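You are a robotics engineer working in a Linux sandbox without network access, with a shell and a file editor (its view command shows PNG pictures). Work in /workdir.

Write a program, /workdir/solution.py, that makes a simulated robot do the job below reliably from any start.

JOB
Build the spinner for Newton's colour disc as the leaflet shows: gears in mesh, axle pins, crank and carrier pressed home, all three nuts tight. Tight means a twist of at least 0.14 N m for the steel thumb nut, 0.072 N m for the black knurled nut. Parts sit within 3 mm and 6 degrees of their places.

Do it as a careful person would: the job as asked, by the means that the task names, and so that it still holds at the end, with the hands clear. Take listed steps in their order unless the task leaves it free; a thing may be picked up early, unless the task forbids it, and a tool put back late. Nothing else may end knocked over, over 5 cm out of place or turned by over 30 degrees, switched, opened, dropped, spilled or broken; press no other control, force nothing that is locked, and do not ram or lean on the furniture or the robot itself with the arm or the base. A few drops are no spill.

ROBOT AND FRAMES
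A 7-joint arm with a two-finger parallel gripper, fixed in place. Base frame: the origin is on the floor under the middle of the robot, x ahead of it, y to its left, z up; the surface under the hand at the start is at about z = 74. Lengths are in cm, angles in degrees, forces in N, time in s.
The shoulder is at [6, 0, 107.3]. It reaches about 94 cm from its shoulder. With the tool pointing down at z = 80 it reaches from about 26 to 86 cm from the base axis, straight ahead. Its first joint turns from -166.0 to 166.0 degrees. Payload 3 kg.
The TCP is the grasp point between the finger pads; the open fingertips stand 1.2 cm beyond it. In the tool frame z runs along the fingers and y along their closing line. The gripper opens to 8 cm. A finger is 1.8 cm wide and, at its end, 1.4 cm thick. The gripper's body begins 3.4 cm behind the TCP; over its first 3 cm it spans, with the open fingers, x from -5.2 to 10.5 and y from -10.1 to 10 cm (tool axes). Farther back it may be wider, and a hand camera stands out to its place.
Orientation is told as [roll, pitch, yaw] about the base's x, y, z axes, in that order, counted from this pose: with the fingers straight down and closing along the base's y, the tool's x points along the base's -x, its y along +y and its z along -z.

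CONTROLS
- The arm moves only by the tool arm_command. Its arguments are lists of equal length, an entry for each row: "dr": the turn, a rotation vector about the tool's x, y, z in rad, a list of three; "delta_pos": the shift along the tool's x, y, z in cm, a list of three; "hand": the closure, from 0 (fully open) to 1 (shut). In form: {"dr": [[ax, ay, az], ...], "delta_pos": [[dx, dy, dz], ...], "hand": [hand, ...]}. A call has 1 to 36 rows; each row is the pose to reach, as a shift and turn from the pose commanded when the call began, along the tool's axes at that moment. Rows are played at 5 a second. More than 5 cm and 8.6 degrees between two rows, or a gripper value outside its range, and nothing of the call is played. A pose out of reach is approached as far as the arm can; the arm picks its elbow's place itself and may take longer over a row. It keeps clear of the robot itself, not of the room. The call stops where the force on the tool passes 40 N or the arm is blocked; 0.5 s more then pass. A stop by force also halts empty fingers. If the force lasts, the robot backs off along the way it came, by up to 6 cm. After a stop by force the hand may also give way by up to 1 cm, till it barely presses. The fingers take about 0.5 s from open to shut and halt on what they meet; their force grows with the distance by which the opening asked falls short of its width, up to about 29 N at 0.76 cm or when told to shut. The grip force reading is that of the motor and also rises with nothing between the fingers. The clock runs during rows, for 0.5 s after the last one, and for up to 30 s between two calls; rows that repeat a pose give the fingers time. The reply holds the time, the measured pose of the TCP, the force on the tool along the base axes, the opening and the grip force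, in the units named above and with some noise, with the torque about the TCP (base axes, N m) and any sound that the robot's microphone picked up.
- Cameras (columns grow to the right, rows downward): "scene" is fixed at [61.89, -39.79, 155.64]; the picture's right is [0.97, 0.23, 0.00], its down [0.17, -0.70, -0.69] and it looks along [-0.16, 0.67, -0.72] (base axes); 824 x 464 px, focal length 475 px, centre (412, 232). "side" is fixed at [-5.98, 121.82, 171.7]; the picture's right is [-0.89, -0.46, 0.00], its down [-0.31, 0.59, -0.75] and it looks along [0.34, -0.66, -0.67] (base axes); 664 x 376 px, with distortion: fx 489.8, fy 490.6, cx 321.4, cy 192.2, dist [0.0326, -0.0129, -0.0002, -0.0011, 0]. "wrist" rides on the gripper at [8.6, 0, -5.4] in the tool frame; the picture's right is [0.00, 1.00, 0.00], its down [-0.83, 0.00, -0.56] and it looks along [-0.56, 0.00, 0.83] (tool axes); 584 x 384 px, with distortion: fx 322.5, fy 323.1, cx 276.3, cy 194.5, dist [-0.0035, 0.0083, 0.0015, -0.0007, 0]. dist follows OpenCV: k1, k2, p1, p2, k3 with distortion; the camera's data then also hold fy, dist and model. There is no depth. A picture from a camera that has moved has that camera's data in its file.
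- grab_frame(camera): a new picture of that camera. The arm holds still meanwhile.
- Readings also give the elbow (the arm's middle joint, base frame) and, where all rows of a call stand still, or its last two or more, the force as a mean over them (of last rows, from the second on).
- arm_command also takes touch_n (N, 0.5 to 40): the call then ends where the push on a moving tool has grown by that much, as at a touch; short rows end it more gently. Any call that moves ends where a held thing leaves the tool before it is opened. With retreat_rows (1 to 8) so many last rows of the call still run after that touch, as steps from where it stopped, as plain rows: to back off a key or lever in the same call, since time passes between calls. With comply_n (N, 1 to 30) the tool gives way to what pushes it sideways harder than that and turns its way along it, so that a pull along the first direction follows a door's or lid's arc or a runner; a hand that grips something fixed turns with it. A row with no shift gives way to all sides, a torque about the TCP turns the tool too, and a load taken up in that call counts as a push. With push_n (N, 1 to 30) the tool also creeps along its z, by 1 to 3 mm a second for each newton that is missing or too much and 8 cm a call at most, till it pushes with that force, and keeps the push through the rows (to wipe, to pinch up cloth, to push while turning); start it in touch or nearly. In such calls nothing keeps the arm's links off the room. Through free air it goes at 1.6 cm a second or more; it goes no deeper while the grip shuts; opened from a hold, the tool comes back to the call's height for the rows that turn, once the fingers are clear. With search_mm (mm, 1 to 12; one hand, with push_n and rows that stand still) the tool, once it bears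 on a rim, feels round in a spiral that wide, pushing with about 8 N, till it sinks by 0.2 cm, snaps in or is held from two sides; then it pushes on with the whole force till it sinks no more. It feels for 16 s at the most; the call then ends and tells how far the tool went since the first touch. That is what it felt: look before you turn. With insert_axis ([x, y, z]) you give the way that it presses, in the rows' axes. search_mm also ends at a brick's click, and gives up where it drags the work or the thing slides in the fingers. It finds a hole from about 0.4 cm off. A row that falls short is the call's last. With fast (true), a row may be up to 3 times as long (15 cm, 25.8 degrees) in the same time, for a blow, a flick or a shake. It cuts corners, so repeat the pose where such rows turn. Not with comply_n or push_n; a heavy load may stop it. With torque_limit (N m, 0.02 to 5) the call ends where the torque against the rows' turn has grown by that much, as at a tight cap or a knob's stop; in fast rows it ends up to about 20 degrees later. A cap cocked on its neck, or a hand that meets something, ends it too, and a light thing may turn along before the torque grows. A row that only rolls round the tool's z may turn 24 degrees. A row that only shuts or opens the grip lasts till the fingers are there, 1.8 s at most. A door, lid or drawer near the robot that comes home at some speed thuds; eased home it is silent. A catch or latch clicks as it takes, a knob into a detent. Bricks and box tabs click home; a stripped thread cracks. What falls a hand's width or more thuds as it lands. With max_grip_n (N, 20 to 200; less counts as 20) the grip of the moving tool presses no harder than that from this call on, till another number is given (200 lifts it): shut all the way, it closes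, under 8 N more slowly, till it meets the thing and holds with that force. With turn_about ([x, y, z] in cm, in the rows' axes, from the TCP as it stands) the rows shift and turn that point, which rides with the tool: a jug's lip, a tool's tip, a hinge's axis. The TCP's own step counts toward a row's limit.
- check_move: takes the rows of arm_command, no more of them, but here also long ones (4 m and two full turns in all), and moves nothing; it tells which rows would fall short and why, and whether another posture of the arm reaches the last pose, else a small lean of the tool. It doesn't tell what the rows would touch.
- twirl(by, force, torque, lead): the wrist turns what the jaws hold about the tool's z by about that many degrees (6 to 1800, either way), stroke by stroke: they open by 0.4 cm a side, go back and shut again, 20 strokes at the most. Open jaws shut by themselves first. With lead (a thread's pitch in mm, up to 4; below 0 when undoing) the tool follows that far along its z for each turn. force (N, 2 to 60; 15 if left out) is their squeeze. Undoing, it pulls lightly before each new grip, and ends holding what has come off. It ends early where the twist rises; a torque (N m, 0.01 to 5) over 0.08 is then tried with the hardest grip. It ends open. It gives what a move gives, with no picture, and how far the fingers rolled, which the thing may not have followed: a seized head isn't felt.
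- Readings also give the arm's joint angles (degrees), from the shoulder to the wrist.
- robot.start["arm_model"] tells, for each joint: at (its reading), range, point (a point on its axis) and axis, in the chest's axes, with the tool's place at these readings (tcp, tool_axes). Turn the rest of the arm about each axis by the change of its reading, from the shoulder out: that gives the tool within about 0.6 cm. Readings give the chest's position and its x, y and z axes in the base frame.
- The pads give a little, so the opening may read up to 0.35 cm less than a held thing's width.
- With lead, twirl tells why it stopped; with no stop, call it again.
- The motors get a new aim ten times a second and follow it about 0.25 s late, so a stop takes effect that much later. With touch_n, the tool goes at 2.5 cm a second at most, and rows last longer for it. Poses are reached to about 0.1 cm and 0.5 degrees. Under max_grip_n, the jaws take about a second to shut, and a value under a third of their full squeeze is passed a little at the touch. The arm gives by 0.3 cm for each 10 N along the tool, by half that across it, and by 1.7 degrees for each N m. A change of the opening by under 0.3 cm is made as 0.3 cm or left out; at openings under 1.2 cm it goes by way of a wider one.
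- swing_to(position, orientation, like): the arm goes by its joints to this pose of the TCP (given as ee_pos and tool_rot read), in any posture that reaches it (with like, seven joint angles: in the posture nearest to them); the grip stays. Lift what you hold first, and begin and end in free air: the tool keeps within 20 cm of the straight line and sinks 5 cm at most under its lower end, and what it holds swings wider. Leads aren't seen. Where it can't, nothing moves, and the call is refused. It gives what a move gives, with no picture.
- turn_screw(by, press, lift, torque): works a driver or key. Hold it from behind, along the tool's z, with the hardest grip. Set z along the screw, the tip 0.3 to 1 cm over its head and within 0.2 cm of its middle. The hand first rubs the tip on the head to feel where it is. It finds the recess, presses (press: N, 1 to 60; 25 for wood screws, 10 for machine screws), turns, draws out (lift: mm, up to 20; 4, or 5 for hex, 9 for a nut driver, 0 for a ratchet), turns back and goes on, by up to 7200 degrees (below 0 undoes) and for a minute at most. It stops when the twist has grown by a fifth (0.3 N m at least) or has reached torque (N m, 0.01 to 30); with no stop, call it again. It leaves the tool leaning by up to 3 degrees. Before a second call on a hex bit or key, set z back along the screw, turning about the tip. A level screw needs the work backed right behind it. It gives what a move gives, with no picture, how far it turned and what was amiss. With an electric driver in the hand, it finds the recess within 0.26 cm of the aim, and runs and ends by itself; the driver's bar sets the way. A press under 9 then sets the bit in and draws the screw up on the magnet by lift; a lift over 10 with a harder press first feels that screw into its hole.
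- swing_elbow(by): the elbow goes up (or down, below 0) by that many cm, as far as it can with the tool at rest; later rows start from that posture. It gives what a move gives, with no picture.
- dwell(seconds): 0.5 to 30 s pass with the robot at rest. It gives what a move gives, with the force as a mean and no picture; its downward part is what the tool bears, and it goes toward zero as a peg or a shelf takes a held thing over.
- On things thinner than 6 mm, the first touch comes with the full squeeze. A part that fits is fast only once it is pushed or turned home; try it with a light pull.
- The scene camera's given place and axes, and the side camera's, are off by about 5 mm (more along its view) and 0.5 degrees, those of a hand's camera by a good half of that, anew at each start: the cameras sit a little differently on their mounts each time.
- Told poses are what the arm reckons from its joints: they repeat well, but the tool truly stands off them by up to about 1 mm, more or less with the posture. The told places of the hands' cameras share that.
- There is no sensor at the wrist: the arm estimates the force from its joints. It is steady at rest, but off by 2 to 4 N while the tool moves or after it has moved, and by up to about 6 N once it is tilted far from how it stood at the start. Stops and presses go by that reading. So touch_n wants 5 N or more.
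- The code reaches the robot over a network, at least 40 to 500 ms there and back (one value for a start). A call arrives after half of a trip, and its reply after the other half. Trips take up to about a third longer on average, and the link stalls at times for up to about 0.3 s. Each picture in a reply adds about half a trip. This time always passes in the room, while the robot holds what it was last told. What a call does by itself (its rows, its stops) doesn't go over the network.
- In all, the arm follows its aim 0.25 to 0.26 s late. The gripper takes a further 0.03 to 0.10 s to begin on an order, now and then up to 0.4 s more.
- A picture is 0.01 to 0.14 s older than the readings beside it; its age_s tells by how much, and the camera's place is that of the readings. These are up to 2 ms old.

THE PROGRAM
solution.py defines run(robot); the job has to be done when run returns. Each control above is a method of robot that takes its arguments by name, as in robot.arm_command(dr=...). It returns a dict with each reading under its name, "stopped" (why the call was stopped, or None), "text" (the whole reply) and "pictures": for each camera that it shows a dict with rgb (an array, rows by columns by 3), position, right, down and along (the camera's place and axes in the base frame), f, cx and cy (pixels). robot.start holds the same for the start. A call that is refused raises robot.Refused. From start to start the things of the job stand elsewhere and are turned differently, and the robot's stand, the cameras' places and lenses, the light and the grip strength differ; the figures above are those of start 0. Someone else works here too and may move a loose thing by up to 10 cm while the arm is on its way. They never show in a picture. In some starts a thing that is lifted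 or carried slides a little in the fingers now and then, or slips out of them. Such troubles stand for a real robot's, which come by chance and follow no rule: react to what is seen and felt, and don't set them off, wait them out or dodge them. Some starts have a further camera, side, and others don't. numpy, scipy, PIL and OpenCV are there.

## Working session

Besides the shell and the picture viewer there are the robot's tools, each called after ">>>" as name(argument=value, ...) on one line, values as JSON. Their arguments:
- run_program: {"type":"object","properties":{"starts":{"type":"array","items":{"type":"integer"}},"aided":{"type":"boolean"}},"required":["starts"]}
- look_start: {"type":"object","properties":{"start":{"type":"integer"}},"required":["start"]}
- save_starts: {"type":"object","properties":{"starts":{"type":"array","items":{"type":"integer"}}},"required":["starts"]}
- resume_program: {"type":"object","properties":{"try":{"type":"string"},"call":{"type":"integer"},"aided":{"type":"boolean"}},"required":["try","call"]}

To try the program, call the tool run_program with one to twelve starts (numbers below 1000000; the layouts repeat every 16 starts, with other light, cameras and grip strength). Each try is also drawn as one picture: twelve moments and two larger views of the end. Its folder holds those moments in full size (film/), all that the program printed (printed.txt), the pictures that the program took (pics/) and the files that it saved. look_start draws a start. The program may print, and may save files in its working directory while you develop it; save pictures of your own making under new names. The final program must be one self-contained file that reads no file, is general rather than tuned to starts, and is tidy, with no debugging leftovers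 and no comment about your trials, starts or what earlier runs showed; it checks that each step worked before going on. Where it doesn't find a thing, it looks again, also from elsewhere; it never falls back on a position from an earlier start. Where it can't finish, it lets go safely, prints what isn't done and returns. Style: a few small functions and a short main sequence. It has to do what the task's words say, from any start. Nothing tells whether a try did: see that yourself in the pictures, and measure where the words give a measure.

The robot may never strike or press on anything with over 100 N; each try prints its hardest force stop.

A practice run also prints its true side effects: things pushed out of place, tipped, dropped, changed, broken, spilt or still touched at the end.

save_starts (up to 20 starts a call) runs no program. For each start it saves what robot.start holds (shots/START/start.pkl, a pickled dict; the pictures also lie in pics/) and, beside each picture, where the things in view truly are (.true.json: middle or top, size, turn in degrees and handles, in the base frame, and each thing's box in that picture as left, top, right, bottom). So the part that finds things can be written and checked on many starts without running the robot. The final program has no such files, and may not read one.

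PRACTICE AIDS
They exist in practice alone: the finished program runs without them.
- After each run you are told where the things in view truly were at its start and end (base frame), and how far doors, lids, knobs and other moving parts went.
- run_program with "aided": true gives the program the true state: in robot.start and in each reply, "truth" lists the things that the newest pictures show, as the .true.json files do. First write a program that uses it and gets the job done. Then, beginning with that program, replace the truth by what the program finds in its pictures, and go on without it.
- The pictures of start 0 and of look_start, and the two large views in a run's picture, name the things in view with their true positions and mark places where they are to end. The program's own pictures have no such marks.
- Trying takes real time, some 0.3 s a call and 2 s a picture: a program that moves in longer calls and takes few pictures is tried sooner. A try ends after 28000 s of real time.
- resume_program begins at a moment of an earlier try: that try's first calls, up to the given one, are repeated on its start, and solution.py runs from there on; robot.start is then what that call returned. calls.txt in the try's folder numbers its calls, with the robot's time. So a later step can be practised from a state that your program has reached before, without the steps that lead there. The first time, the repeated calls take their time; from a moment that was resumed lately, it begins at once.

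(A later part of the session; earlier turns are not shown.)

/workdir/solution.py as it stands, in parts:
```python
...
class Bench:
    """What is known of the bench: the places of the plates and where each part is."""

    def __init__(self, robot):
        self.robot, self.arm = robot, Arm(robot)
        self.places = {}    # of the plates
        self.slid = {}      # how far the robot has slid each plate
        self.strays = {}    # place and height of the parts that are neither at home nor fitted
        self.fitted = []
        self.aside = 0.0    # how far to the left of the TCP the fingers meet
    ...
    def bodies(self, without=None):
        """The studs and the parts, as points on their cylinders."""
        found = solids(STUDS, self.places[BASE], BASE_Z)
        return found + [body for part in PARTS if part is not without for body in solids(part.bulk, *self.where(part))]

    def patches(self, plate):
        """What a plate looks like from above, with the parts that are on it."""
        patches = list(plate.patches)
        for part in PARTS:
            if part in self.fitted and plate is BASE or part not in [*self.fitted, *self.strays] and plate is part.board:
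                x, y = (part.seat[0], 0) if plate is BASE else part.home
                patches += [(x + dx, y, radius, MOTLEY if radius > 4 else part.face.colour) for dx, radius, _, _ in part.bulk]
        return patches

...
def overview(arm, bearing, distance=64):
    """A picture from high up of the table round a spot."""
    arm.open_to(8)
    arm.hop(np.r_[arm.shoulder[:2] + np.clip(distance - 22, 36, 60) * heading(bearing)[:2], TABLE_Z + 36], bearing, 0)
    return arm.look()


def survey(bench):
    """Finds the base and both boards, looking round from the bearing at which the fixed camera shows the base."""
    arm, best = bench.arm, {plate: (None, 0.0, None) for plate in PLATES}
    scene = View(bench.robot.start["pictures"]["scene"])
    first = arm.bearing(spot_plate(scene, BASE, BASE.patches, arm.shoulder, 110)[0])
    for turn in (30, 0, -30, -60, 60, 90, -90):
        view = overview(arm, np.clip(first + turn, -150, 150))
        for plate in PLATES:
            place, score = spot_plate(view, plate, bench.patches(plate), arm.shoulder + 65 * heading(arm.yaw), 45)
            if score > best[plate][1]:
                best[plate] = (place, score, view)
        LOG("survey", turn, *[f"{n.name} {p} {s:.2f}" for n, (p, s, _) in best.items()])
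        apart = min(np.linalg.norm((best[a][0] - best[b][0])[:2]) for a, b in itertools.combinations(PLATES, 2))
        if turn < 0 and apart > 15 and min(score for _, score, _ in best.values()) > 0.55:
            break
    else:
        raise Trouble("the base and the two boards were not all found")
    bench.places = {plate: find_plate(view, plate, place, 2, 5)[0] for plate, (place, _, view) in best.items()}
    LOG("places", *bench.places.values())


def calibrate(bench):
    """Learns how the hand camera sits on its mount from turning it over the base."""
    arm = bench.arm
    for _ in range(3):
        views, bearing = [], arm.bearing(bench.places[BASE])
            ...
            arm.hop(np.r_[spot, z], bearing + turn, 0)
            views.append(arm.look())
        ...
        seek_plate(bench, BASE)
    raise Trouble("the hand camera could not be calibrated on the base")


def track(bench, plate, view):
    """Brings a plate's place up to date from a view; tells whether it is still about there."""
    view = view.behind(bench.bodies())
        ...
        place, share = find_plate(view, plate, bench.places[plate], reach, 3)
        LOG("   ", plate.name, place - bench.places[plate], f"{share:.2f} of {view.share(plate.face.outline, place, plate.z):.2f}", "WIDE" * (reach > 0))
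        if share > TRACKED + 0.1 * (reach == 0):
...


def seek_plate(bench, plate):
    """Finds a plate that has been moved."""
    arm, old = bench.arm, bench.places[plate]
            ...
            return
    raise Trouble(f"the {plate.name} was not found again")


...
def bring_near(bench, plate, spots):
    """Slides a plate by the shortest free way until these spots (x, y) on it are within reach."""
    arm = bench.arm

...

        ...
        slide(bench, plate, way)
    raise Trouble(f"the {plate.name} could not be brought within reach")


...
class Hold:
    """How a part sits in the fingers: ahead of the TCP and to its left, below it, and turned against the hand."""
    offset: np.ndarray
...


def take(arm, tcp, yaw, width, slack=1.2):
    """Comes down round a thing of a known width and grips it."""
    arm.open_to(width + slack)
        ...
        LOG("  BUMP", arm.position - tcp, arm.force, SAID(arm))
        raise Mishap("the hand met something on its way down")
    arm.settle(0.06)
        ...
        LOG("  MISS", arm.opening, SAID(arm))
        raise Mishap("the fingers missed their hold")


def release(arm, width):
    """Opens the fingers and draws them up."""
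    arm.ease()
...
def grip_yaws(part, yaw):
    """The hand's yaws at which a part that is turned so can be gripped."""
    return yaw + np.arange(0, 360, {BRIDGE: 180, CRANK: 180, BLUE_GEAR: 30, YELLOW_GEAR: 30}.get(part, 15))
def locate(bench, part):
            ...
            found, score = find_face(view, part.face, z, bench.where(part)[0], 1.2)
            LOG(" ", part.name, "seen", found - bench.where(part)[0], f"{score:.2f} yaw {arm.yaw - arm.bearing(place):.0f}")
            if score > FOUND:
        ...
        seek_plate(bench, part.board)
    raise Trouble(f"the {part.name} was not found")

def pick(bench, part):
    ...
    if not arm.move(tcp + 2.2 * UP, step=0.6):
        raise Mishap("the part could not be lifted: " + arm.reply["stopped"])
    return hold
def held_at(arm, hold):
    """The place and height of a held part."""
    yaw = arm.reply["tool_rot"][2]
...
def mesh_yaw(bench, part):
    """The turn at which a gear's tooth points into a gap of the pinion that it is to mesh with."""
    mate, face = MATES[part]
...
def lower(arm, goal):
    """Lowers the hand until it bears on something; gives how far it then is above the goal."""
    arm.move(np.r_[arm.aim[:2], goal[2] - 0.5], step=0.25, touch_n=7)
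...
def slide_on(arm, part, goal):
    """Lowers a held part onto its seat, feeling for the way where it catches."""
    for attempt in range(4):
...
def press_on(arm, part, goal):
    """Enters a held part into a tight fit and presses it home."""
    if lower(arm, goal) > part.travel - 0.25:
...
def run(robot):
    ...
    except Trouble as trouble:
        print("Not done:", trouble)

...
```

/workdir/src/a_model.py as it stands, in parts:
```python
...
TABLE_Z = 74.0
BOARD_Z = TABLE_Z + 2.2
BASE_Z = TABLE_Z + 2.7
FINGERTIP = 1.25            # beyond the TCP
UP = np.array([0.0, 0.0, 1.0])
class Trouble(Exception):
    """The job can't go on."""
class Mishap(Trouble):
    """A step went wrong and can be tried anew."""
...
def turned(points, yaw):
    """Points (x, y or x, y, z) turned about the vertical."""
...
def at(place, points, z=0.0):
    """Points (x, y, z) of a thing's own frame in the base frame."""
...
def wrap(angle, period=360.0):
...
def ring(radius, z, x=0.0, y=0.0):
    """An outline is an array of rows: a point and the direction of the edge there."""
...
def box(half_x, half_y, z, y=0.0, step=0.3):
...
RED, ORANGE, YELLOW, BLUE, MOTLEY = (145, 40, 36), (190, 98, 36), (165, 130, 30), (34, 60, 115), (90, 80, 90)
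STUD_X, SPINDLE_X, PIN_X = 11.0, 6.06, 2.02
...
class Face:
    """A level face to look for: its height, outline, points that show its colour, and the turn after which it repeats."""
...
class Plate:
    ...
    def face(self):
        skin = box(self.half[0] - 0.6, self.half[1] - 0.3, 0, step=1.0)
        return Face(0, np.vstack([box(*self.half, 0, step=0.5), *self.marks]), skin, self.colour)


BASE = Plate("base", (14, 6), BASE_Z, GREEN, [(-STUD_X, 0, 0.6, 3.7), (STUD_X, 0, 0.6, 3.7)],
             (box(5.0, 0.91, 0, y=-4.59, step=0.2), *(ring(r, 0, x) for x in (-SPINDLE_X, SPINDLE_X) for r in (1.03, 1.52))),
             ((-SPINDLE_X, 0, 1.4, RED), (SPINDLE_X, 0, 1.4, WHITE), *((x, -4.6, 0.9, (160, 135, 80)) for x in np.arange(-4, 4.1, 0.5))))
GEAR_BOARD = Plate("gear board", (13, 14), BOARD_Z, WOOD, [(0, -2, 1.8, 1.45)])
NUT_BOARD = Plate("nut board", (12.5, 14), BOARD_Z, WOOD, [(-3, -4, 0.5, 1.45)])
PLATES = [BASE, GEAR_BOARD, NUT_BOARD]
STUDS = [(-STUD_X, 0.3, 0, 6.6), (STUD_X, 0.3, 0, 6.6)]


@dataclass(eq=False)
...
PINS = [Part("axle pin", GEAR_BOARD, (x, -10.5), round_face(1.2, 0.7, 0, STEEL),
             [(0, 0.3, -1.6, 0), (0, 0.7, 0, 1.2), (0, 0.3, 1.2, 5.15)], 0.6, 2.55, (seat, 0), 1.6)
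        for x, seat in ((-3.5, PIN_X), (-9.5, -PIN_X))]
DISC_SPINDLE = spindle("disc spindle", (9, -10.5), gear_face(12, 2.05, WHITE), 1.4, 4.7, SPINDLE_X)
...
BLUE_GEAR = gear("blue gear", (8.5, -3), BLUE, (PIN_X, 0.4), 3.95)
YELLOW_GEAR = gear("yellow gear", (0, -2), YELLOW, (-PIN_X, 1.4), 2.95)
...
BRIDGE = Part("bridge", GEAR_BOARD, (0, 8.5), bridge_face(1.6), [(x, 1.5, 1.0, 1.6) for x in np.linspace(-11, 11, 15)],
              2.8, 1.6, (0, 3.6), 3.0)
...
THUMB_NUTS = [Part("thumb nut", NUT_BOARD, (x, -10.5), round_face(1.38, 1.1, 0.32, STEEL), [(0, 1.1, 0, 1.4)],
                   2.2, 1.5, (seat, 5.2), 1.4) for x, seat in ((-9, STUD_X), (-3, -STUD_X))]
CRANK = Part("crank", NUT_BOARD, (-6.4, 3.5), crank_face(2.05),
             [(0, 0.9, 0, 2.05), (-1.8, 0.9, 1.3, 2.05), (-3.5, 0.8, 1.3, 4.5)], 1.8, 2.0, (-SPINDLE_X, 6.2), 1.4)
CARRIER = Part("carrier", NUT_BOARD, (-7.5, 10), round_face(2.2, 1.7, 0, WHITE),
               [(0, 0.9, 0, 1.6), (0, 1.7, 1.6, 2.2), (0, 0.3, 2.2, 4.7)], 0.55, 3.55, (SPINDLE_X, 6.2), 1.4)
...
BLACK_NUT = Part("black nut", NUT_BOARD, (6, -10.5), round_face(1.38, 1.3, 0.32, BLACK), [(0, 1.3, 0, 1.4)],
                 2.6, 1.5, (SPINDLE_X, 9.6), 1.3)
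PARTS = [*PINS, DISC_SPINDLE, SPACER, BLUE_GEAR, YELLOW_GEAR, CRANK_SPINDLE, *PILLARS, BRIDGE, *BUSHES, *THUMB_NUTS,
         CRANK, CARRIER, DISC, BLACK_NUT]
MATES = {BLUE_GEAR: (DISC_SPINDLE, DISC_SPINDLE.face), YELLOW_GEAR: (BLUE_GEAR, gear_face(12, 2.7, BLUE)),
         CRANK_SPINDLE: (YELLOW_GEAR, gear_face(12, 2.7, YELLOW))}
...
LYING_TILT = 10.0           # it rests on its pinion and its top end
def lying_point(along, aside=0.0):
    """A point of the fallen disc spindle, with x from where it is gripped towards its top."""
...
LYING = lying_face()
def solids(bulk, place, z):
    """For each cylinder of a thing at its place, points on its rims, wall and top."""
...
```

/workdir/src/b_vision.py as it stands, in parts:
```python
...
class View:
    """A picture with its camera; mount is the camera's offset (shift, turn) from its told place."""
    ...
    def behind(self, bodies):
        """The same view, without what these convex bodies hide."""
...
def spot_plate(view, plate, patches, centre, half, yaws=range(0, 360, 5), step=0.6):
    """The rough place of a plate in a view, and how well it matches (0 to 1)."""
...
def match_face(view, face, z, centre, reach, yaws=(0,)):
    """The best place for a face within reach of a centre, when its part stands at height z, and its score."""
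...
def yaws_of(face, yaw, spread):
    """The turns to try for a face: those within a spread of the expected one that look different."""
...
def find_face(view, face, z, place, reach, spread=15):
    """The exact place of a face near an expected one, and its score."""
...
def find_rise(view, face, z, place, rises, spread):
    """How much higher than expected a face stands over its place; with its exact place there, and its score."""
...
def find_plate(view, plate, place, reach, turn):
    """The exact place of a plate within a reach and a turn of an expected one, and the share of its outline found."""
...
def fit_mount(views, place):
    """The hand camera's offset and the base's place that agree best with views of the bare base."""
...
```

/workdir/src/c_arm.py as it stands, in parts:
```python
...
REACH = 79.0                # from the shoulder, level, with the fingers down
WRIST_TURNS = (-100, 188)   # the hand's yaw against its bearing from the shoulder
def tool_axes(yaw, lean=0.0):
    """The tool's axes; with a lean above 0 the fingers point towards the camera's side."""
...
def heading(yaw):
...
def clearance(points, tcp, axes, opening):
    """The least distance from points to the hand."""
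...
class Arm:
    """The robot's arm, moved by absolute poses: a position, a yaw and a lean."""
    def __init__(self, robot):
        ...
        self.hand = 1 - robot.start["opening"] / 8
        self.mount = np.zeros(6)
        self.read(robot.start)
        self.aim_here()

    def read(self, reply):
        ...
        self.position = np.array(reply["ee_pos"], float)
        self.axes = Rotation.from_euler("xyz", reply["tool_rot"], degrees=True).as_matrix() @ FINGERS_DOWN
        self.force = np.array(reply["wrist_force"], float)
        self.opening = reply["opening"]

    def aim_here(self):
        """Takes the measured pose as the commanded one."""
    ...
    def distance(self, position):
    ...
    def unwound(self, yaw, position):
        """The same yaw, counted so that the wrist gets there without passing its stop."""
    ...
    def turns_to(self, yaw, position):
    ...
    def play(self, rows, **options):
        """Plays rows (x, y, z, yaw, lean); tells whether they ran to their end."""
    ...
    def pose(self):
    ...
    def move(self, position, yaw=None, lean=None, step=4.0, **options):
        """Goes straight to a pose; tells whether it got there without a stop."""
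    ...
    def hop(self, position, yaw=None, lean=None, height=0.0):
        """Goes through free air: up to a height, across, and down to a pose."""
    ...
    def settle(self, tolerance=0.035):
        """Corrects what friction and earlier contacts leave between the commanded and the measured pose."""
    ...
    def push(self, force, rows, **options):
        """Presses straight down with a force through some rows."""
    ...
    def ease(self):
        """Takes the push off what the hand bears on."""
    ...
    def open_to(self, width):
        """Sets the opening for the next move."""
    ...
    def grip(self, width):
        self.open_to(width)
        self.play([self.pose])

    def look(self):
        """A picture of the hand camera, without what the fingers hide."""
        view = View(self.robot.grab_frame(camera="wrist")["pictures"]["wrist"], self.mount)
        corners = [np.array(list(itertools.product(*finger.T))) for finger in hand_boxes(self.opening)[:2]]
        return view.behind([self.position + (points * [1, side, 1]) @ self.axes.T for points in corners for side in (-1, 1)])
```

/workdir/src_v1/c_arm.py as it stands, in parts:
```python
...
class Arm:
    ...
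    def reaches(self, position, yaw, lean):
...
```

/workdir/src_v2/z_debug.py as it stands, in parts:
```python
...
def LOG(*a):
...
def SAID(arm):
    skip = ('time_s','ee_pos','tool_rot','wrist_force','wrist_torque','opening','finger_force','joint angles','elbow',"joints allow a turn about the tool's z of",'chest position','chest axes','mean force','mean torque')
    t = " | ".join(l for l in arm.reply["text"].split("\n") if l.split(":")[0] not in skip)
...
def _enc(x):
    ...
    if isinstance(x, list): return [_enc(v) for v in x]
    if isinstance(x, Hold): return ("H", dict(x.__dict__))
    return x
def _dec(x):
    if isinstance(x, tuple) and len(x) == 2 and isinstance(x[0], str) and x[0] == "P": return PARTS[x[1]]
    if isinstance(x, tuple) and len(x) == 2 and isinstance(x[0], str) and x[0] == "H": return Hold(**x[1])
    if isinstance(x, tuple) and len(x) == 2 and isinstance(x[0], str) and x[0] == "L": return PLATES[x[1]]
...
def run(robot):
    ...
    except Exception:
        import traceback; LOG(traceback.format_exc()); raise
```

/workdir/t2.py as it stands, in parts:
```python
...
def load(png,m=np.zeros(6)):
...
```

```bash
cd /workdir && cat > src/d_job.py <<'E'


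# ---------------------------------------------------------------- knowing where things are

LOOK_Z = TABLE_Z + 15.5     # the empty hand clears everything here
CARRY_Z = TABLE_Z + 20.0    # and here a held part does
FOUND = 0.36                # the score from which a face counts as seen where it is expected
SPOTTED = 0.48              # and where it is not
TRACKED = 0.45              # the share of a plate's outline from which it counts as seen


@dataclass
class Hold:
    """How a part sits in the fingers: ahead of the TCP and to its left, below it, and turned against the hand."""
    part: Part
    offset: np.ndarray
    below: float
    turn: float


class Bench:
    """What is known of the bench: the places of the plates and where each part is."""

    def __init__(self, robot):
        self.robot, self.arm = robot, Arm(robot)
        self.places = {}    # of the plates
        self.slid = {}      # how far the robot has slid each plate
        self.strays = {}    # place and height of the parts that are neither at home nor fitted
        self.fitted = []
        self.hold = None
        self.lost_at = None  # where a part last left the fingers
        self.aside = 0.0    # how far to the left of the TCP the fingers meet
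        self.mesh = 0.0     # the turn at which the next gear meshes

    def spot(self, plate, x, y):
        return np.r_[at(self.places[plate], [x, y, 0])[:2], self.places[plate][2]]

    def seat_of(self, part):
        return self.spot(BASE, part.seat[0], 0), BASE_Z + part.seat[1]

    def where(self, part):
        if part in self.fitted:
            return self.seat_of(part)
        return self.strays.get(part) or (self.spot(part.board, *part.home), BOARD_Z)

    def floor_at(self, place):
        return max([TABLE_Z] + [plate.z for plate in PLATES if not plate.gap(self.places[plate], place[:2])])

    def bodies(self, without=None):
        """The studs and the parts, as points on their cylinders."""
        found = solids(STUDS, self.places[BASE], BASE_Z)
        return found + [body for part in PARTS if part is not without for body in solids(part.bulk, *self.where(part))]

    def patches(self, plate):
        """What a plate looks like from above, with the parts that are on it."""
        patches = list(plate.patches)
        for part in PARTS:
            if part in self.fitted and plate is BASE or part not in [*self.fitted, *self.strays] and plate is part.board:
                x, y = (part.seat[0], 0) if plate is BASE else part.home
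                patches += [(x + dx, y, radius, MOTLEY if radius > 4 else part.face.colour) for dx, radius, _, _ in part.bulk]
        return patches

    def best_pose(self, poses, opening, without=None):
        """Of these poses (TCP, yaw, lean), the one that leaves the hand the most room without much turning."""
        arm, bodies = self.arm, np.vstack(self.bodies(without))
        tops = np.vstack([at(self.places[plate], plate.top, plate.z) for plate in PLATES])

        def merit(pose):
            tcp, yaw, lean = pose
            points = np.vstack([bodies, tops[np.linalg.norm((tops - tcp)[:, :2], axis=1) > 4]])
            points = np.vstack([points[np.linalg.norm(points - tcp, axis=1) < 20], tcp - 50 * UP])
            room = clearance(points, tcp, tool_axes(yaw, lean), opening)
            turn = arm.unwound(yaw, tcp) - arm.bearing(tcp) - np.mean(WRIST_TURNS)
            return 40 * min(room, 0.5) + 4 * min(room, 1.3) - abs(turn) / 100
        return max((pose for pose in poses if arm.turns_to(pose[1], pose[0])), key=merit)

    def best_yaw(self, tcp, yaws, opening, without=None):
        return self.best_pose([(tcp, yaw, 0) for yaw in yaws], opening, without)[1]


def look_at(arm, place, z=LOOK_Z, yaw=None):
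    """A picture with the open hand over a place, or as near to it as the arm reaches."""
    bearing = arm.bearing(place)
    spot = arm.shoulder[:2] + np.clip(arm.distance(place), 36, REACH) * heading(bearing)[:2]
    arm.open_to(8)
    arm.hop(np.r_[spot, z], bearing if yaw is None else yaw, 0)
    return arm.look()


def overview(arm, bearing, distance=64):
    """A picture from high up of the table round a spot."""
    return look_at(arm, arm.shoulder + min(distance - 22, 60) * heading(bearing), TABLE_Z + 36)


def survey(bench):
    """Finds the base and both boards, looking round from the bearing at which the fixed camera shows the base."""
    arm, best = bench.arm, {plate: (None, 0.0, None) for plate in PLATES}
    scene = View(bench.robot.start["pictures"]["scene"])
    first = arm.bearing(spot_plate(scene, BASE, BASE.patches, arm.shoulder, 110)[0])
    for turn in (30, 0, -30, -60, 60, 90, -90):
        view = overview(arm, np.clip(first + turn, -150, 150))
        for plate in PLATES:
            place, score = spot_plate(view, plate, bench.patches(plate), arm.shoulder + 65 * heading(arm.yaw), 45)
            if score > best[plate][1]:
                best[plate] = (place, score, view)
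        apart = min(np.linalg.norm((best[a][0] - best[b][0])[:2]) for a, b in itertools.combinations(PLATES, 2))
        if turn < 0 and apart > 15 and min(score for _, score, _ in best.values()) > 0.55:
            break
    else:
        raise Trouble("the base and the two boards were not all found")
    bench.places = {plate: find_plate(view, plate, place, 2, 5)[0] for plate, (place, _, view) in best.items()}
    LOG("survey", turn, *[f"{bench.places[n]} {s:.2f}" for n, (p, s, _) in best.items()])


def calibrate(bench):
    """Learns how the hand camera sits on its mount from turning and shifting it over the base."""
    arm = bench.arm
    for _ in range(3):
        place = bench.places[BASE]
        bearing = arm.bearing(place)
        views = [look_at(arm, place + aside * heading(bearing + 90), LOOK_Z + rise, bearing + turn)
                 for turn, aside, rise in ((-70, 0, 8), (-70, -5, 0), (20, 6, 0), (20, -6, 0), (110, 5, 0), (170, 0, 0), (110, 0, 8))]
        mount, place, error = fit_mount(views, find_plate(views[0], BASE, place, 3, 6)[0])
        shares = [find_plate(view, BASE, place, 0, 0)[1] for view in views]
        LOG("mount", mount[:3], np.degrees(mount[3:]), place, error, np.array(shares))
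        if error < 0.3 and min(shares) > TRACKED:
            arm.mount, bench.places[BASE] = mount, place
            return
        seek_plate(bench, BASE)
    raise Trouble("the hand camera could not be calibrated on the base")


def track(bench, plate, view):
    """Brings a plate's place up to date from a view; tells whether it is still about there."""
    view = view.behind(bench.bodies())
    for reach in (0, 2):
        place, share = find_plate(view, plate, bench.places[plate], reach, 3)
        LOG("   ", plate.name, place - bench.places[plate], f"{share:.2f} of {view.share(plate.face.outline, place, plate.z):.2f}", "WIDE" * (reach > 0))
        if share > TRACKED + 0.2 * (reach == 0):
            bench.places[plate] = place
            return True
    return False


def seek_plate(bench, plate):
    """Finds a plate that has been moved."""
    arm, old = bench.arm, bench.places[plate]
    for turn in (0, 15, -15):
        view = overview(arm, arm.bearing(old) + turn, arm.distance(old))
        place, score = spot_plate(view, plate, bench.patches(plate), old, 34, old[2] + np.arange(-44, 45, 4))
        bench.places[plate] = place
        bench.places[plate], share = find_plate(view.behind(bench.bodies()), plate, place, 3, 5)
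        LOG("  SEEK", plate.name, bench.places[plate], bench.places[plate] - old, score, share)
        if share > TRACKED:
            return
    raise Trouble(f"the {plate.name} was not found again")


def best_match(bench, part, view, centre):
    """The likeliest face, height and place of a part round a centre in a view, and the score."""
    view = view.behind(bench.bodies(part))
    poses = [(part.face, floor - part.bulk[0][2], floor) for floor in (TABLE_Z, BOARD_Z, BASE_Z)]
    best = (part.face, 0.0, centre, 0.0)
    for face, z, floor in poses + [(LYING, TABLE_Z, TABLE_Z)] * (part is DISC_SPINDLE):
        yaws = np.arange(0, face.period or 1, 6 if face.period > 30 else 3)
        place, score = match_face(view, face, z, centre, 14, yaws)
        if score > best[3] and bench.floor_at(place) == floor:
            best = (face, z, place, score)
    return best


def seek_part(bench, part):
    """Searches the table round the place where a part was last known to be."""
    arm = bench.arm
    last = np.r_[(bench.where(part)[0] if bench.lost_at is None else bench.lost_at)[:2], 0]
    spots = [last] + [last + 17 * heading(arm.bearing(last) + angle) for angle in (180, 120, 60, 0, -60, -120)]
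    for turn, spot in itertools.product((0, 90), spots):
        view = look_at(arm, spot - 4 * heading(arm.bearing(spot) + turn), CARRY_Z, arm.bearing(spot) + turn)
        face, z, place, score = best_match(bench, part, view, spot)
        LOG("  SEARCH", part.name, spot[:2], "lying" if face is LYING else "upright", z, place, score)
        if score > SPOTTED - 0.1:
            view = look_at(arm, place, LOOK_Z + 2, arm.yaw)
            place, score = match_face(view, face, z, place, 1.5, yaws_of(face, place[2], 15))
            LOG("    again", place, score)
            if score > SPOTTED:
                bench.lost_at, bench.strays[part] = None, (place, z)
                return stand_up(bench, part, place) if face is LYING else None
    raise Trouble(f"the {part.name} was not found")


# ---------------------------------------------------------------- gripping

def take(arm, tcp, yaw, width, slack=1.2, lean=0):
    """Comes down round a thing of a known width and grips it."""
    arm.open_to(width + slack)
    arm.hop(tcp + 4 * UP, yaw, lean)
    if not arm.move(tcp, step=0.5, touch_n=10):
        LOG("  BUMP", arm.position - tcp, arm.force, SAID(arm))
        raise Mishap("the hand met something on its way down")
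    arm.settle(0.06)
    arm.grip(0)
    if not arm.holds(width):
        LOG("  MISS", arm.opening, SAID(arm))
        raise Mishap("the fingers missed their hold")


def release(arm, width):
    """Opens the fingers and draws them up."""
    arm.ease()
    arm.grip(width)
    arm.move(arm.aim + 4 * UP, step=1.5)
    arm.open_to(8)
    arm.hop(np.r_[arm.aim[:2], max(LOOK_Z, arm.aim[2] + 5)])


def lower(arm, goal):
    """Lowers the hand until it bears on something; gives how far it then is above the goal."""
    arm.move(np.r_[arm.aim[:2], goal[2] - 0.5], step=0.25, touch_n=7)
    LOG("  lower", arm.position - goal, arm.force, SAID(arm))
    return arm.position[2] - goal[2]


def feel_round(arm, width=3):
    arm.push(12, [arm.pose] * 4, search_mm=width)
    LOG("  search", arm.force, SAID(arm))


def wiggle(arm, angle):
    arm.push(6, [arm.pose + [0, 0, 0, angle * np.sin(a), 0] for a in np.linspace(0, 2 * np.pi, 17)])
    LOG("  wiggle", arm.force, SAID(arm))


def stand_up(bench, part, place):
    """Lays the fallen spindle on the base, takes it there with the hand leaning, and leans over to stand it in its hole."""
    arm, lean = bench.arm, 45.0
    tcp = np.r_[place[:2], TABLE_Z + FINGERTIP + 0.12]
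    yaw = bench.best_yaw(tcp, place[2] + np.array([0, 180]), 3, part)
    take(arm, tcp, yaw, part.width, 2.2)
    tcp, along, _ = bench.best_pose([(np.r_[bench.spot(BASE, x, 0)[:2], BASE_Z + 1.62] + 0.4 * heading(a), a, lean) for x in (0, -6, 6)
                                     for a in arm.bearing(bench.places[BASE]) + np.arange(100, 181, 10)], 3, part)
    LOG("  lay", tcp, along - arm.bearing(tcp), arm.opening)
    arm.hop(tcp + 2 * UP, along + yaw - place[2], height=CARRY_Z)
    lower(arm, tcp - 0.1 * UP)
    release(arm, 3)
    arm.look()
    take(arm, tcp, along, part.width, 2.2, lean)
    foot = at((*tcp[:2], along), lying_point(-1.7, bench.aside), BASE_Z)
    foot = (foot - np.r_[tcp[:2], arm.position[2]]) @ tool_axes(along, lean)
    LOG("  leaned grip", arm.position - tcp, arm.opening, arm.force, foot, arm.reply["joint angles"])
    del bench.strays[part]
    hole, lean = np.r_[bench.where(part)[0][:2], BOARD_Z - 1.7], lean - 90 - LYING_TILT
    goal, yaw, _ = bench.best_pose([(hole - tool_axes(a, lean) @ foot, a, lean) for a in arm.bearing(hole) + np.arange(-60, 61, 10)], 2, part)
    arm.hop(goal + 4 * UP, yaw, lean, height=CARRY_Z + 4)
    LOG("  over hole", yaw - arm.bearing(hole), arm.position - goal, arm.opening, arm.reply["joint angles"])
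    arm.move(goal + 2.1 * UP, step=0.5, touch_n=8)
    arm.settle()
    arm.look()
    if lower(arm, goal) > 1.0:
        feel_round(arm, 6)
    arm.look()
    release(arm, 2)


# ---------------------------------------------------------------- sliding the base and the boards

def slide(bench, plate, way):
    """Slides a plate over the table by its nearest stud or peg, with the fingers closing along the way."""
    arm = bench.arm
    x, y, width, z = min(plate.handles, key=lambda handle: arm.distance(bench.spot(plate, *handle[:2])))
    tcp = np.r_[bench.spot(plate, x, y)[:2], plate.z + z]
    yaw = bench.best_yaw(tcp, np.degrees(np.arctan2(way[1], way[0])) + np.array([90, -90]), width + 2)
    if not track(bench, plate, look_at(arm, tcp, LOOK_Z, yaw)):
        return seek_plate(bench, plate)
    before = bench.places[plate]
    tcp[:2] = bench.spot(plate, x, y)[:2]
    take(arm, tcp, yaw, width, 2.0)
    arm.move(tcp + [*way, 0], step=0.5)
    LOG("  slid", plate.name, way, arm.position - tcp, arm.force, arm.opening, SAID(arm))
    bench.places[plate] = before + (arm.position - tcp) * [1, 1, 0]
    release(arm, width + 2)
    seek_plate(bench, plate)
    bench.slid[plate] = bench.slid.get(plate, 0) + (bench.places[plate] - before)[:2]


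def bring_near(bench, plate, spots):
    """Slides a plate by the shortest free way until these spots (x, y) on it are within reach."""
    arm = bench.arm

    def farthest(way):
        return max(arm.distance(bench.spot(plate, *spot)[:2] + way) for spot in spots)

    def free(way):
        others = [at(bench.places[other], other.top) for other in PLATES if other is not plate]
        points = np.vstack(others + [at(place, ring(2, 0)[:, :3]) for place, _ in bench.strays.values()])[:, :2]
        return all(plate.gap(bench.places[plate] + [*(way * part), 0], points) > 0.8 * part for part in (0.5, 1))
    for _ in range(4):
        if farthest(0) <= REACH:
            return
        inward = arm.bearing(bench.places[plate]) + 180
        ways = (length * heading(inward + turn)[:2] for length in np.arange(1.5, 22, 0.5) for turn in (0, 15, -15, 30, -30, 45, -45, 60, -60))
        way = next((way for way in ways if farthest(way) < REACH - 1.5 and free(way)), None)
        if way is None:
            break
        slide(bench, plate, way)
    raise Trouble(f"the {plate.name} could not be brought within reach")


def put_back(bench):
    for plate in (GEAR_BOARD, NUT_BOARD):
        for _ in range(3):
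            if np.linalg.norm(bench.slid.get(plate, 0)) > 3:
                slide(bench, plate, -bench.slid[plate])


# ---------------------------------------------------------------- fetching a part

def grip_yaws(part, yaw):
    """The hand's yaws at which a part that is turned so can be gripped."""
    return yaw + np.arange(0, 360, {BRIDGE: 180, CRANK: 180, BLUE_GEAR: 30, YELLOW_GEAR: 30}.get(part, 15))


def locate(bench, part):
    """Looks at a loose part from above, and searches for it if need be; gives its exact place and height."""
    arm = bench.arm
    for attempt in range(6):
        at_home = part not in bench.strays
        if at_home and arm.distance(bench.where(part)[0]) > REACH:
            bring_near(bench, part.board, [p.home for p in PARTS if p.board is part.board and p not in bench.fitted])
        place, z = bench.where(part)
        yaw = bench.best_yaw(np.r_[place[:2], z + part.grip_z], grip_yaws(part, place[2]), part.width + 1.2, part)
        view = look_at(arm, place, max(LOOK_Z, z + 11), yaw + 90 * (attempt % 2) * np.sign(wrap(arm.bearing(place) + 44 - yaw)))
        if at_home and not track(bench, part.board, view):
            seek_plate(bench, part.board)
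            continue
        found, score = find_face(view, part.face, z, bench.where(part)[0], 1.2)
        LOG(" ", part.name, "seen", found - bench.where(part)[0], f"{score:.2f} yaw {arm.yaw - arm.bearing(place):.0f}")
        if score > FOUND:
            return found if part.face.period else np.r_[found[:2], place[2]], z
        if attempt % 2:
            seek_part(bench, part)
    raise Trouble(f"the {part.name} was not found")


def take_stock(bench):
    """Looks over both boards, and finds the parts that are missing from them."""
    for board in (NUT_BOARD, GEAR_BOARD):
        view = look_at(bench.arm, bench.spot(board, 0, -8), CARRY_Z + 2)
        if not track(bench, board, view):
            seek_plate(bench, board)
        for part in PARTS:
            place, z = bench.where(part)
            if part.board is board and part.home[1] < 0 and bench.arm.distance(place) < REACH:
                score = match_face(view, part.face, z, place, 0.4, yaws_of(part.face, place[2], 15))[1]
                LOG("  stock", part.name, score)
                if score < 0.25:
                    locate(bench, part)


def mesh_yaw(bench, part):
    """The turn at which a gear's tooth points into a gap of the pinion that it is to mesh with."""
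    mate, face = MATES[part]
    view = look_at(bench.arm, bench.seat_of(mate)[0], LOOK_Z, bench.arm.yaw)
    seat, z = bench.seat_of(mate)
    found, score = find_face(view, face, z, seat, 0.4)
    LOG("  mate", found[:2] - seat[:2], wrap(found[2] - seat[2] + 15, 30), score)
    return -wrap(found[2] - seat[2] + 15, 30) * 12 / 28


def pick(bench, part):
    arm = bench.arm
    if part in MATES:
        bench.mesh = mesh_yaw(bench, part)
    place, z = locate(bench, part)
    yaw = bench.best_yaw(np.r_[place[:2], z + part.grip_z], grip_yaws(part, place[2]), part.width + 1.2, part)
    tcp = np.r_[place[:2], z + part.grip_z] - bench.aside * heading(yaw + 90)
    take(arm, tcp, yaw, part.width)
    ahead = (place[:2] - arm.position[:2]) @ heading(yaw)[:2]
    bench.hold = Hold(part, np.array([ahead, bench.aside]), arm.position[2] - z, place[2] - yaw)
    LOG("  grip", arm.opening, arm.force, bench.hold)
    if not arm.move(tcp + 2.2 * UP, step=0.6):
        raise Mishap("the part could not be lifted: " + arm.reply["stopped"])


def held_at(arm, hold):
    """The place and height of a held part."""
    yaw = arm.reply["tool_rot"][2]
    return np.r_[arm.position[:2] + turned(hold.offset, yaw), yaw + hold.turn], arm.position[2] - hold.below


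def check_hold(bench, view):
    """Sees how the part sits in the fingers by now; tells whether it could be made out."""
    arm, hold, part = bench.arm, bench.hold, bench.hold.part
    if not arm.holds(part.width):
        raise Mishap("the part has left the fingers")
    place, z = held_at(arm, hold)
    rise, found, score = find_rise(view, part.face, z, place, np.arange(0.15, -min(part.overlap, 3), -0.15), 2 * (part in MATES))
    shift = turned(found[:2] - place[:2], -arm.yaw)
    LOG("  in hand", shift + hold.offset * [0, 1], f"rise {rise:.2f} turn {found[2] - place[2] if part.face.period else 0:.2f} score {score:.2f} open {arm.opening}")
    if score < FOUND or part in PINS:
        return False
    hold.below -= rise
    hold.offset[1] += shift[1]
    hold.turn += found[2] - place[2] if part in MATES else 0
    bench.aside += (hold.offset[1] - bench.aside) / 3
    return True


def present(bench):
    """Carries the held part to just over its seat; gives the TCP's place when it is home."""
    arm, hold, part = bench.arm, bench.hold, bench.hold.part
    for _ in range(3):
        seat, z = bench.seat_of(part)
        yaws = [seat[2] - hold.turn] if part is CRANK and arm.turns_to(seat[2] - hold.turn, seat) else grip_yaws(part, seat[2])
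        yaw = bench.best_yaw(np.r_[seat[:2], z + hold.below], yaws, part.width + 1.2, part)
        arm.hop(np.r_[seat[:2], CARRY_Z], yaw, 0)
        view = arm.look()
        seen = check_hold(bench, view)
        if track(bench, BASE, view.behind(solids(part.bulk, *held_at(arm, hold)))):
            break
        seek_plate(bench, BASE)
    seat, z = bench.seat_of(part)
    if part in MATES or part is BRIDGE:
        yaw += wrap(seat[2] + bench.mesh * (part in MATES) - yaw - hold.turn, part.face.period)
    goal = np.r_[seat[:2] - turned(hold.offset, yaw), z + hold.below]
    arm.hop(goal + (part.travel + 2.5) * UP, yaw)
    if arm.move(goal + (part.travel + (0.4 if seen else 1.5)) * UP, step=0.5, touch_n=8):
        arm.settle()
    return goal


# ---------------------------------------------------------------- joining; each way tells whether the part was felt to go home

def slide_on(arm, part, goal):
    """Lowers a held part onto its seat, feeling for the way where it catches."""
    gap = lower(arm, goal)
    for attempt in range(4):
        if gap < 0.3:
            break
        if part in MATES and gap < 1.2 or part is BRIDGE and attempt % 2:
            wiggle(arm, 1.5 if part is BRIDGE else 7)
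        else:
            feel_round(arm)
        gap = lower(arm, goal)
    if gap > part.travel - 0.5:
        raise Mishap("the part does not enter")
    return gap < 0.3 and arm.holds(part.width)


def press_on(arm, part, goal):
    """Enters a held part into a tight fit and presses it home."""
    if lower(arm, goal) > part.travel - 0.25:
        feel_round(arm)
    arm.push(30, [arm.pose] * 12)
    LOG("  press", arm.position - goal, arm.force, SAID(arm))
    return "snap" in arm.heard


def screw_on(arm, part, goal):
    lower(arm, goal)
    for _ in range(6):
        arm.read(arm.robot.twirl(by=1800, force=25, torque=0.19, lead=2.0))
        LOG("  twirl", arm.position - goal, arm.force, SAID(arm))
        arm.aim_here()
        arm.open_to(arm.opening)
        if arm.reply["stopped"]:
            break
    arm.lean = 0
    return bool(arm.reply["stopped"])


def inspect(bench, part, felt_home):
    """Looks whether a part sits in its seat, and notes where it is."""
    view = bench.arm.look()
    bench.fitted.append(part)
    track(bench, BASE, view)
    seat, z = bench.seat_of(part)
    rise, found, score = find_rise(view, part.face, z, seat, np.arange(-0.15, min(part.travel + 0.3, 3), 0.15), 15 if part in (*MATES, DISC_SPINDLE) else 2)
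    LOG("  seated", turned(found[:2] - seat[:2], -bench.arm.yaw), f"rise {rise:.2f} score {score:.2f}", felt_home)
    bench.strays.pop(part, None)
    if score > FOUND and rise > 0.3:
        bench.strays[part] = (found, z + rise)
    if part in bench.strays or not felt_home and score < 0.22:
        bench.fitted.remove(part)


def back_off(bench):
    """Gets the hand clear after a mishap, with the part if it still has it."""
    arm = bench.arm
    if bench.hold and arm.holds(bench.hold.part.width):
        arm.move(np.r_[arm.aim[:2], max(arm.aim[2], CARRY_Z)], step=1.0)
        return
    if bench.hold:
        bench.hold, bench.lost_at = None, arm.position
    release(arm, min(arm.opening + 1.2, 8))


def fit(bench, part):
    """Fetches a part, joins it and checks that it sits in its seat."""
    join = press_on if part in (*PINS, CRANK, CARRIER) else screw_on if part in (*THUMB_NUTS, BLACK_NUT) else slide_on
    if not bench.hold:
        bring_near(bench, BASE, [(-STUD_X, 0), (STUD_X, 0)])
        pick(bench, part)
    felt_home = join(bench.arm, part, present(bench))
    bench.hold = None
    release(bench.arm, part.width + 1.2)
    inspect(bench, part, felt_home)
    if part not in bench.fitted:
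        raise Mishap("the part is not in its seat")


def persist(step, bench, *what):
    """Does a step, and tries it anew after a mishap."""
    for _ in range(5):
        try:
            return step(bench, *what)
        except Mishap as mishap:
            LOG("  MISHAP", mishap, bench.arm.position, bench.arm.opening, SAID(bench.arm))
            last = mishap
            back_off(bench)
    raise Trouble(last)


def assemble(bench):
    for part in PARTS:
        if part not in bench.fitted:
            persist(fit, bench, part)
    persist(put_back, bench)


def run(robot):
    bench = Bench(robot)
    try:
        survey(bench)
        calibrate(bench)
        persist(take_stock, bench)
        assemble(bench)
    except Trouble as trouble:
        LOG("NOT DONE", trouble)
        print("Not done:", trouble)
E
python3 - <<'E'
def sub(path,a,b,n=1):
    s=open(path).read(); assert s.count(a)>=1,(path,a); open(path,'w').write(s.replace(a,b,n))
sub('/workdir/src/a_model.py','''        return Face(0, np.vstack([box(*self.half, 0, step=0.5), *self.marks]), skin, self.colour)
''','''        return Face(0, np.vstack([box(*self.half, 0, step=0.5), *self.marks]), skin, self.colour)

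    @property
    def top(self):
        """Points all over its top."""
        x, y = np.meshgrid(*[np.linspace(-h, h, int(2 * h) + 1) for h in self.half])
        return np.c_[x.ravel(), y.ravel(), 0 * x.ravel()]

    def gap(self, place, points):
        """The least distance of points (x, y) from the plate at a place; 0 where one is over it."""
        return np.linalg.norm(np.maximum(abs(turned(points - place[:2], -place[2])) - self.half, 0), axis=-1).min()
''')
sub('/workdir/src/c_arm.py','''        self.opening = reply["opening"]
''','''        self.opening = reply["opening"]
        self.heard += " " + str(reply.get("heard", ""))
''')
sub('/workdir/src/c_arm.py','''        self.mount = np.zeros(6)
''','''        self.mount = np.zeros(6)
        self.heard = ""     # since the last grip
''')
sub('/workdir/src/c_arm.py','''        self.open_to(width)
        self.play([self.pose])
''','''        self.open_to(width)
        self.play([self.pose])
        self.heard = ""

    def holds(self, width):
        return self.hand == 1 and abs(self.opening - width + 0.1) < 0.33
''')
E
grep -h "grip " runs/011_start4/log.txt runs/01[0]*/log.txt | cut -c1-60 | head -30; grep -rh "heard" runs/0*/log.txt | grep -o "heard:[^|]*" | sort | uniq -c; python3 - <<'E'
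import pickle
s=pickle.load(open('/workdir/shots/4/start.pkl','rb')); print([k for k in s])
E
```

```text
  grip 2.58 [ 0.3 -0.8 -0.1] hold(-0.05,3.03,-150.0)
  grip 2.58 [-1.5  0.3  0.5] hold(0.06,3.04,-150.0)
  grip 0.78 [-0.4  0.   0. ] hold(-0.01,5.52,-150.0)
  grip 1.6 [0.3 0.4 1.8] hold(0.02,3.94,-90.0)
  grip 1.6 [-1.3 -0.1  1.2] hold(0.01,4.02,-90.0)
  grip 2.72 [-0.5 -1.  -0.8] hold(0.08,1.65,-180.0)
  grip 1.9 [ 0.4 -0.2  0.6] hold(-0.01,1.87,-90.0)
  grip 1.9 [-0.8  0.4  0.5] hold(-0.00,1.91,-90.0)
  grip 1.97 [ 0.  -1.   0.6] hold(0.03,1.63,-120.0)
  grip 2.11 [ 0.7 -0.6  0.9] hold(0.01,1.63,-90.0)
  grip 1.73 [-0.6 -1.  -0.6] hold(0.01,2.04,-180.0)
  grip 0.54 [ 0.3 -0.9  0.1] hold(0.04,3.56,-105.0)
  grip 2.28 [0.4 0.  2.2] hold(0.04,2.59,-90.0)
  grip 2.48 [-0.3 -1.4 -0.2] hold(-0.01,1.57,-90.0)
  grip 0.58 [-0.1 -0.5  1.5] hold(-0.01,2.52,-150.0)
  grip 0.61 [ 0.6  0.9 -0.2] hold(-0.04,2.58,-135.0)
  grip 0.78 [-0.5  0.5  1.2] hold(-0.04,5.02,-150.0)
  grip 1.22 [0.9 0.3 0.4] hold(-0.05,1.41,-150.0)
  grip 2.58 [-0.1 -0.9  1. ] hold(-0.05,2.95,-150.0)
      5 heard: snap
['stopped', 'text', 'time_s', 'ee_pos', 'tool_rot', 'wrist_force', 'wrist_torque', 'opening', 'finger_force', 'joint angles', 'elbow', 'chest position', 'chest axes', 'pictures', 'arm_model']
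```

```bash
cd /workdir && wc -l src/*.py && grep -n "heard" src/*.py && python3 - <<'E'
def sub(path,a,b,n=1):
    s=open(path).read(); assert s.count(a)>=1,(path,a); open(path,'w').write(s.replace(a,b,n))
sub('/workdir/src/c_arm.py','''self.heard += " " + str(reply.get("heard", ""))''','''self.heard += "".join(row for row in reply["text"].splitlines() if row.startswith("heard"))''')
sub('/workdir/src/z_debug.py','''    if isinstance(x, Hold): return ("H", dict(x.__dict__))''','''    if isinstance(x, Hold): return ("H", _enc(dict(x.__dict__)))''')
sub('/workdir/src/z_debug.py','''return Hold(**x[1])''','''return Hold(**_dec(x[1]))''')
sub('/workdir/src/z_debug.py','''        import traceback; LOG(traceback.format_exc()); raise''','''        import traceback; LOG(traceback.format_exc()[-1500:]); print("CRASH")''')
E
cat > x4.py <<'E'

def assemble(bench):
    for part in PARTS[:3]:
        persist(fit, bench, part)
    arm = bench.arm
    for kw, step in ((dict(fast=True), 70), (dict(push_n=1, torque_limit=0.1), 20)):
        try:
            arm.hop(np.r_[arm.aim[:2], CARRY_Z + 6], arm.bearing(arm.aim) + 120); t = arm.reply["time_s"]
            arm.play([arm.pose - [0, 0, 0, step * k, 0] for k in (1, 2)], **kw); LOG(kw, arm.reply["time_s"] - t, SAID(arm))
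        except bench.robot.Refused as e:
            LOG(kw, "refused", e)
E
sh build.sh x4.py; echo built
```

```text
  237 src/a_model.py
  219 src/b_vision.py
  168 src/c_arm.py
  539 src/d_job.py
   59 src/z_debug.py
 1222 total
src/c_arm.py:44:        self.heard = ""     # since the last grip
src/c_arm.py:54:        self.heard += " " + str(reply.get("heard", ""))
src/c_arm.py:159:        self.heard = ""
src/d_job.py:455:    return "snap" in arm.heard
built
```

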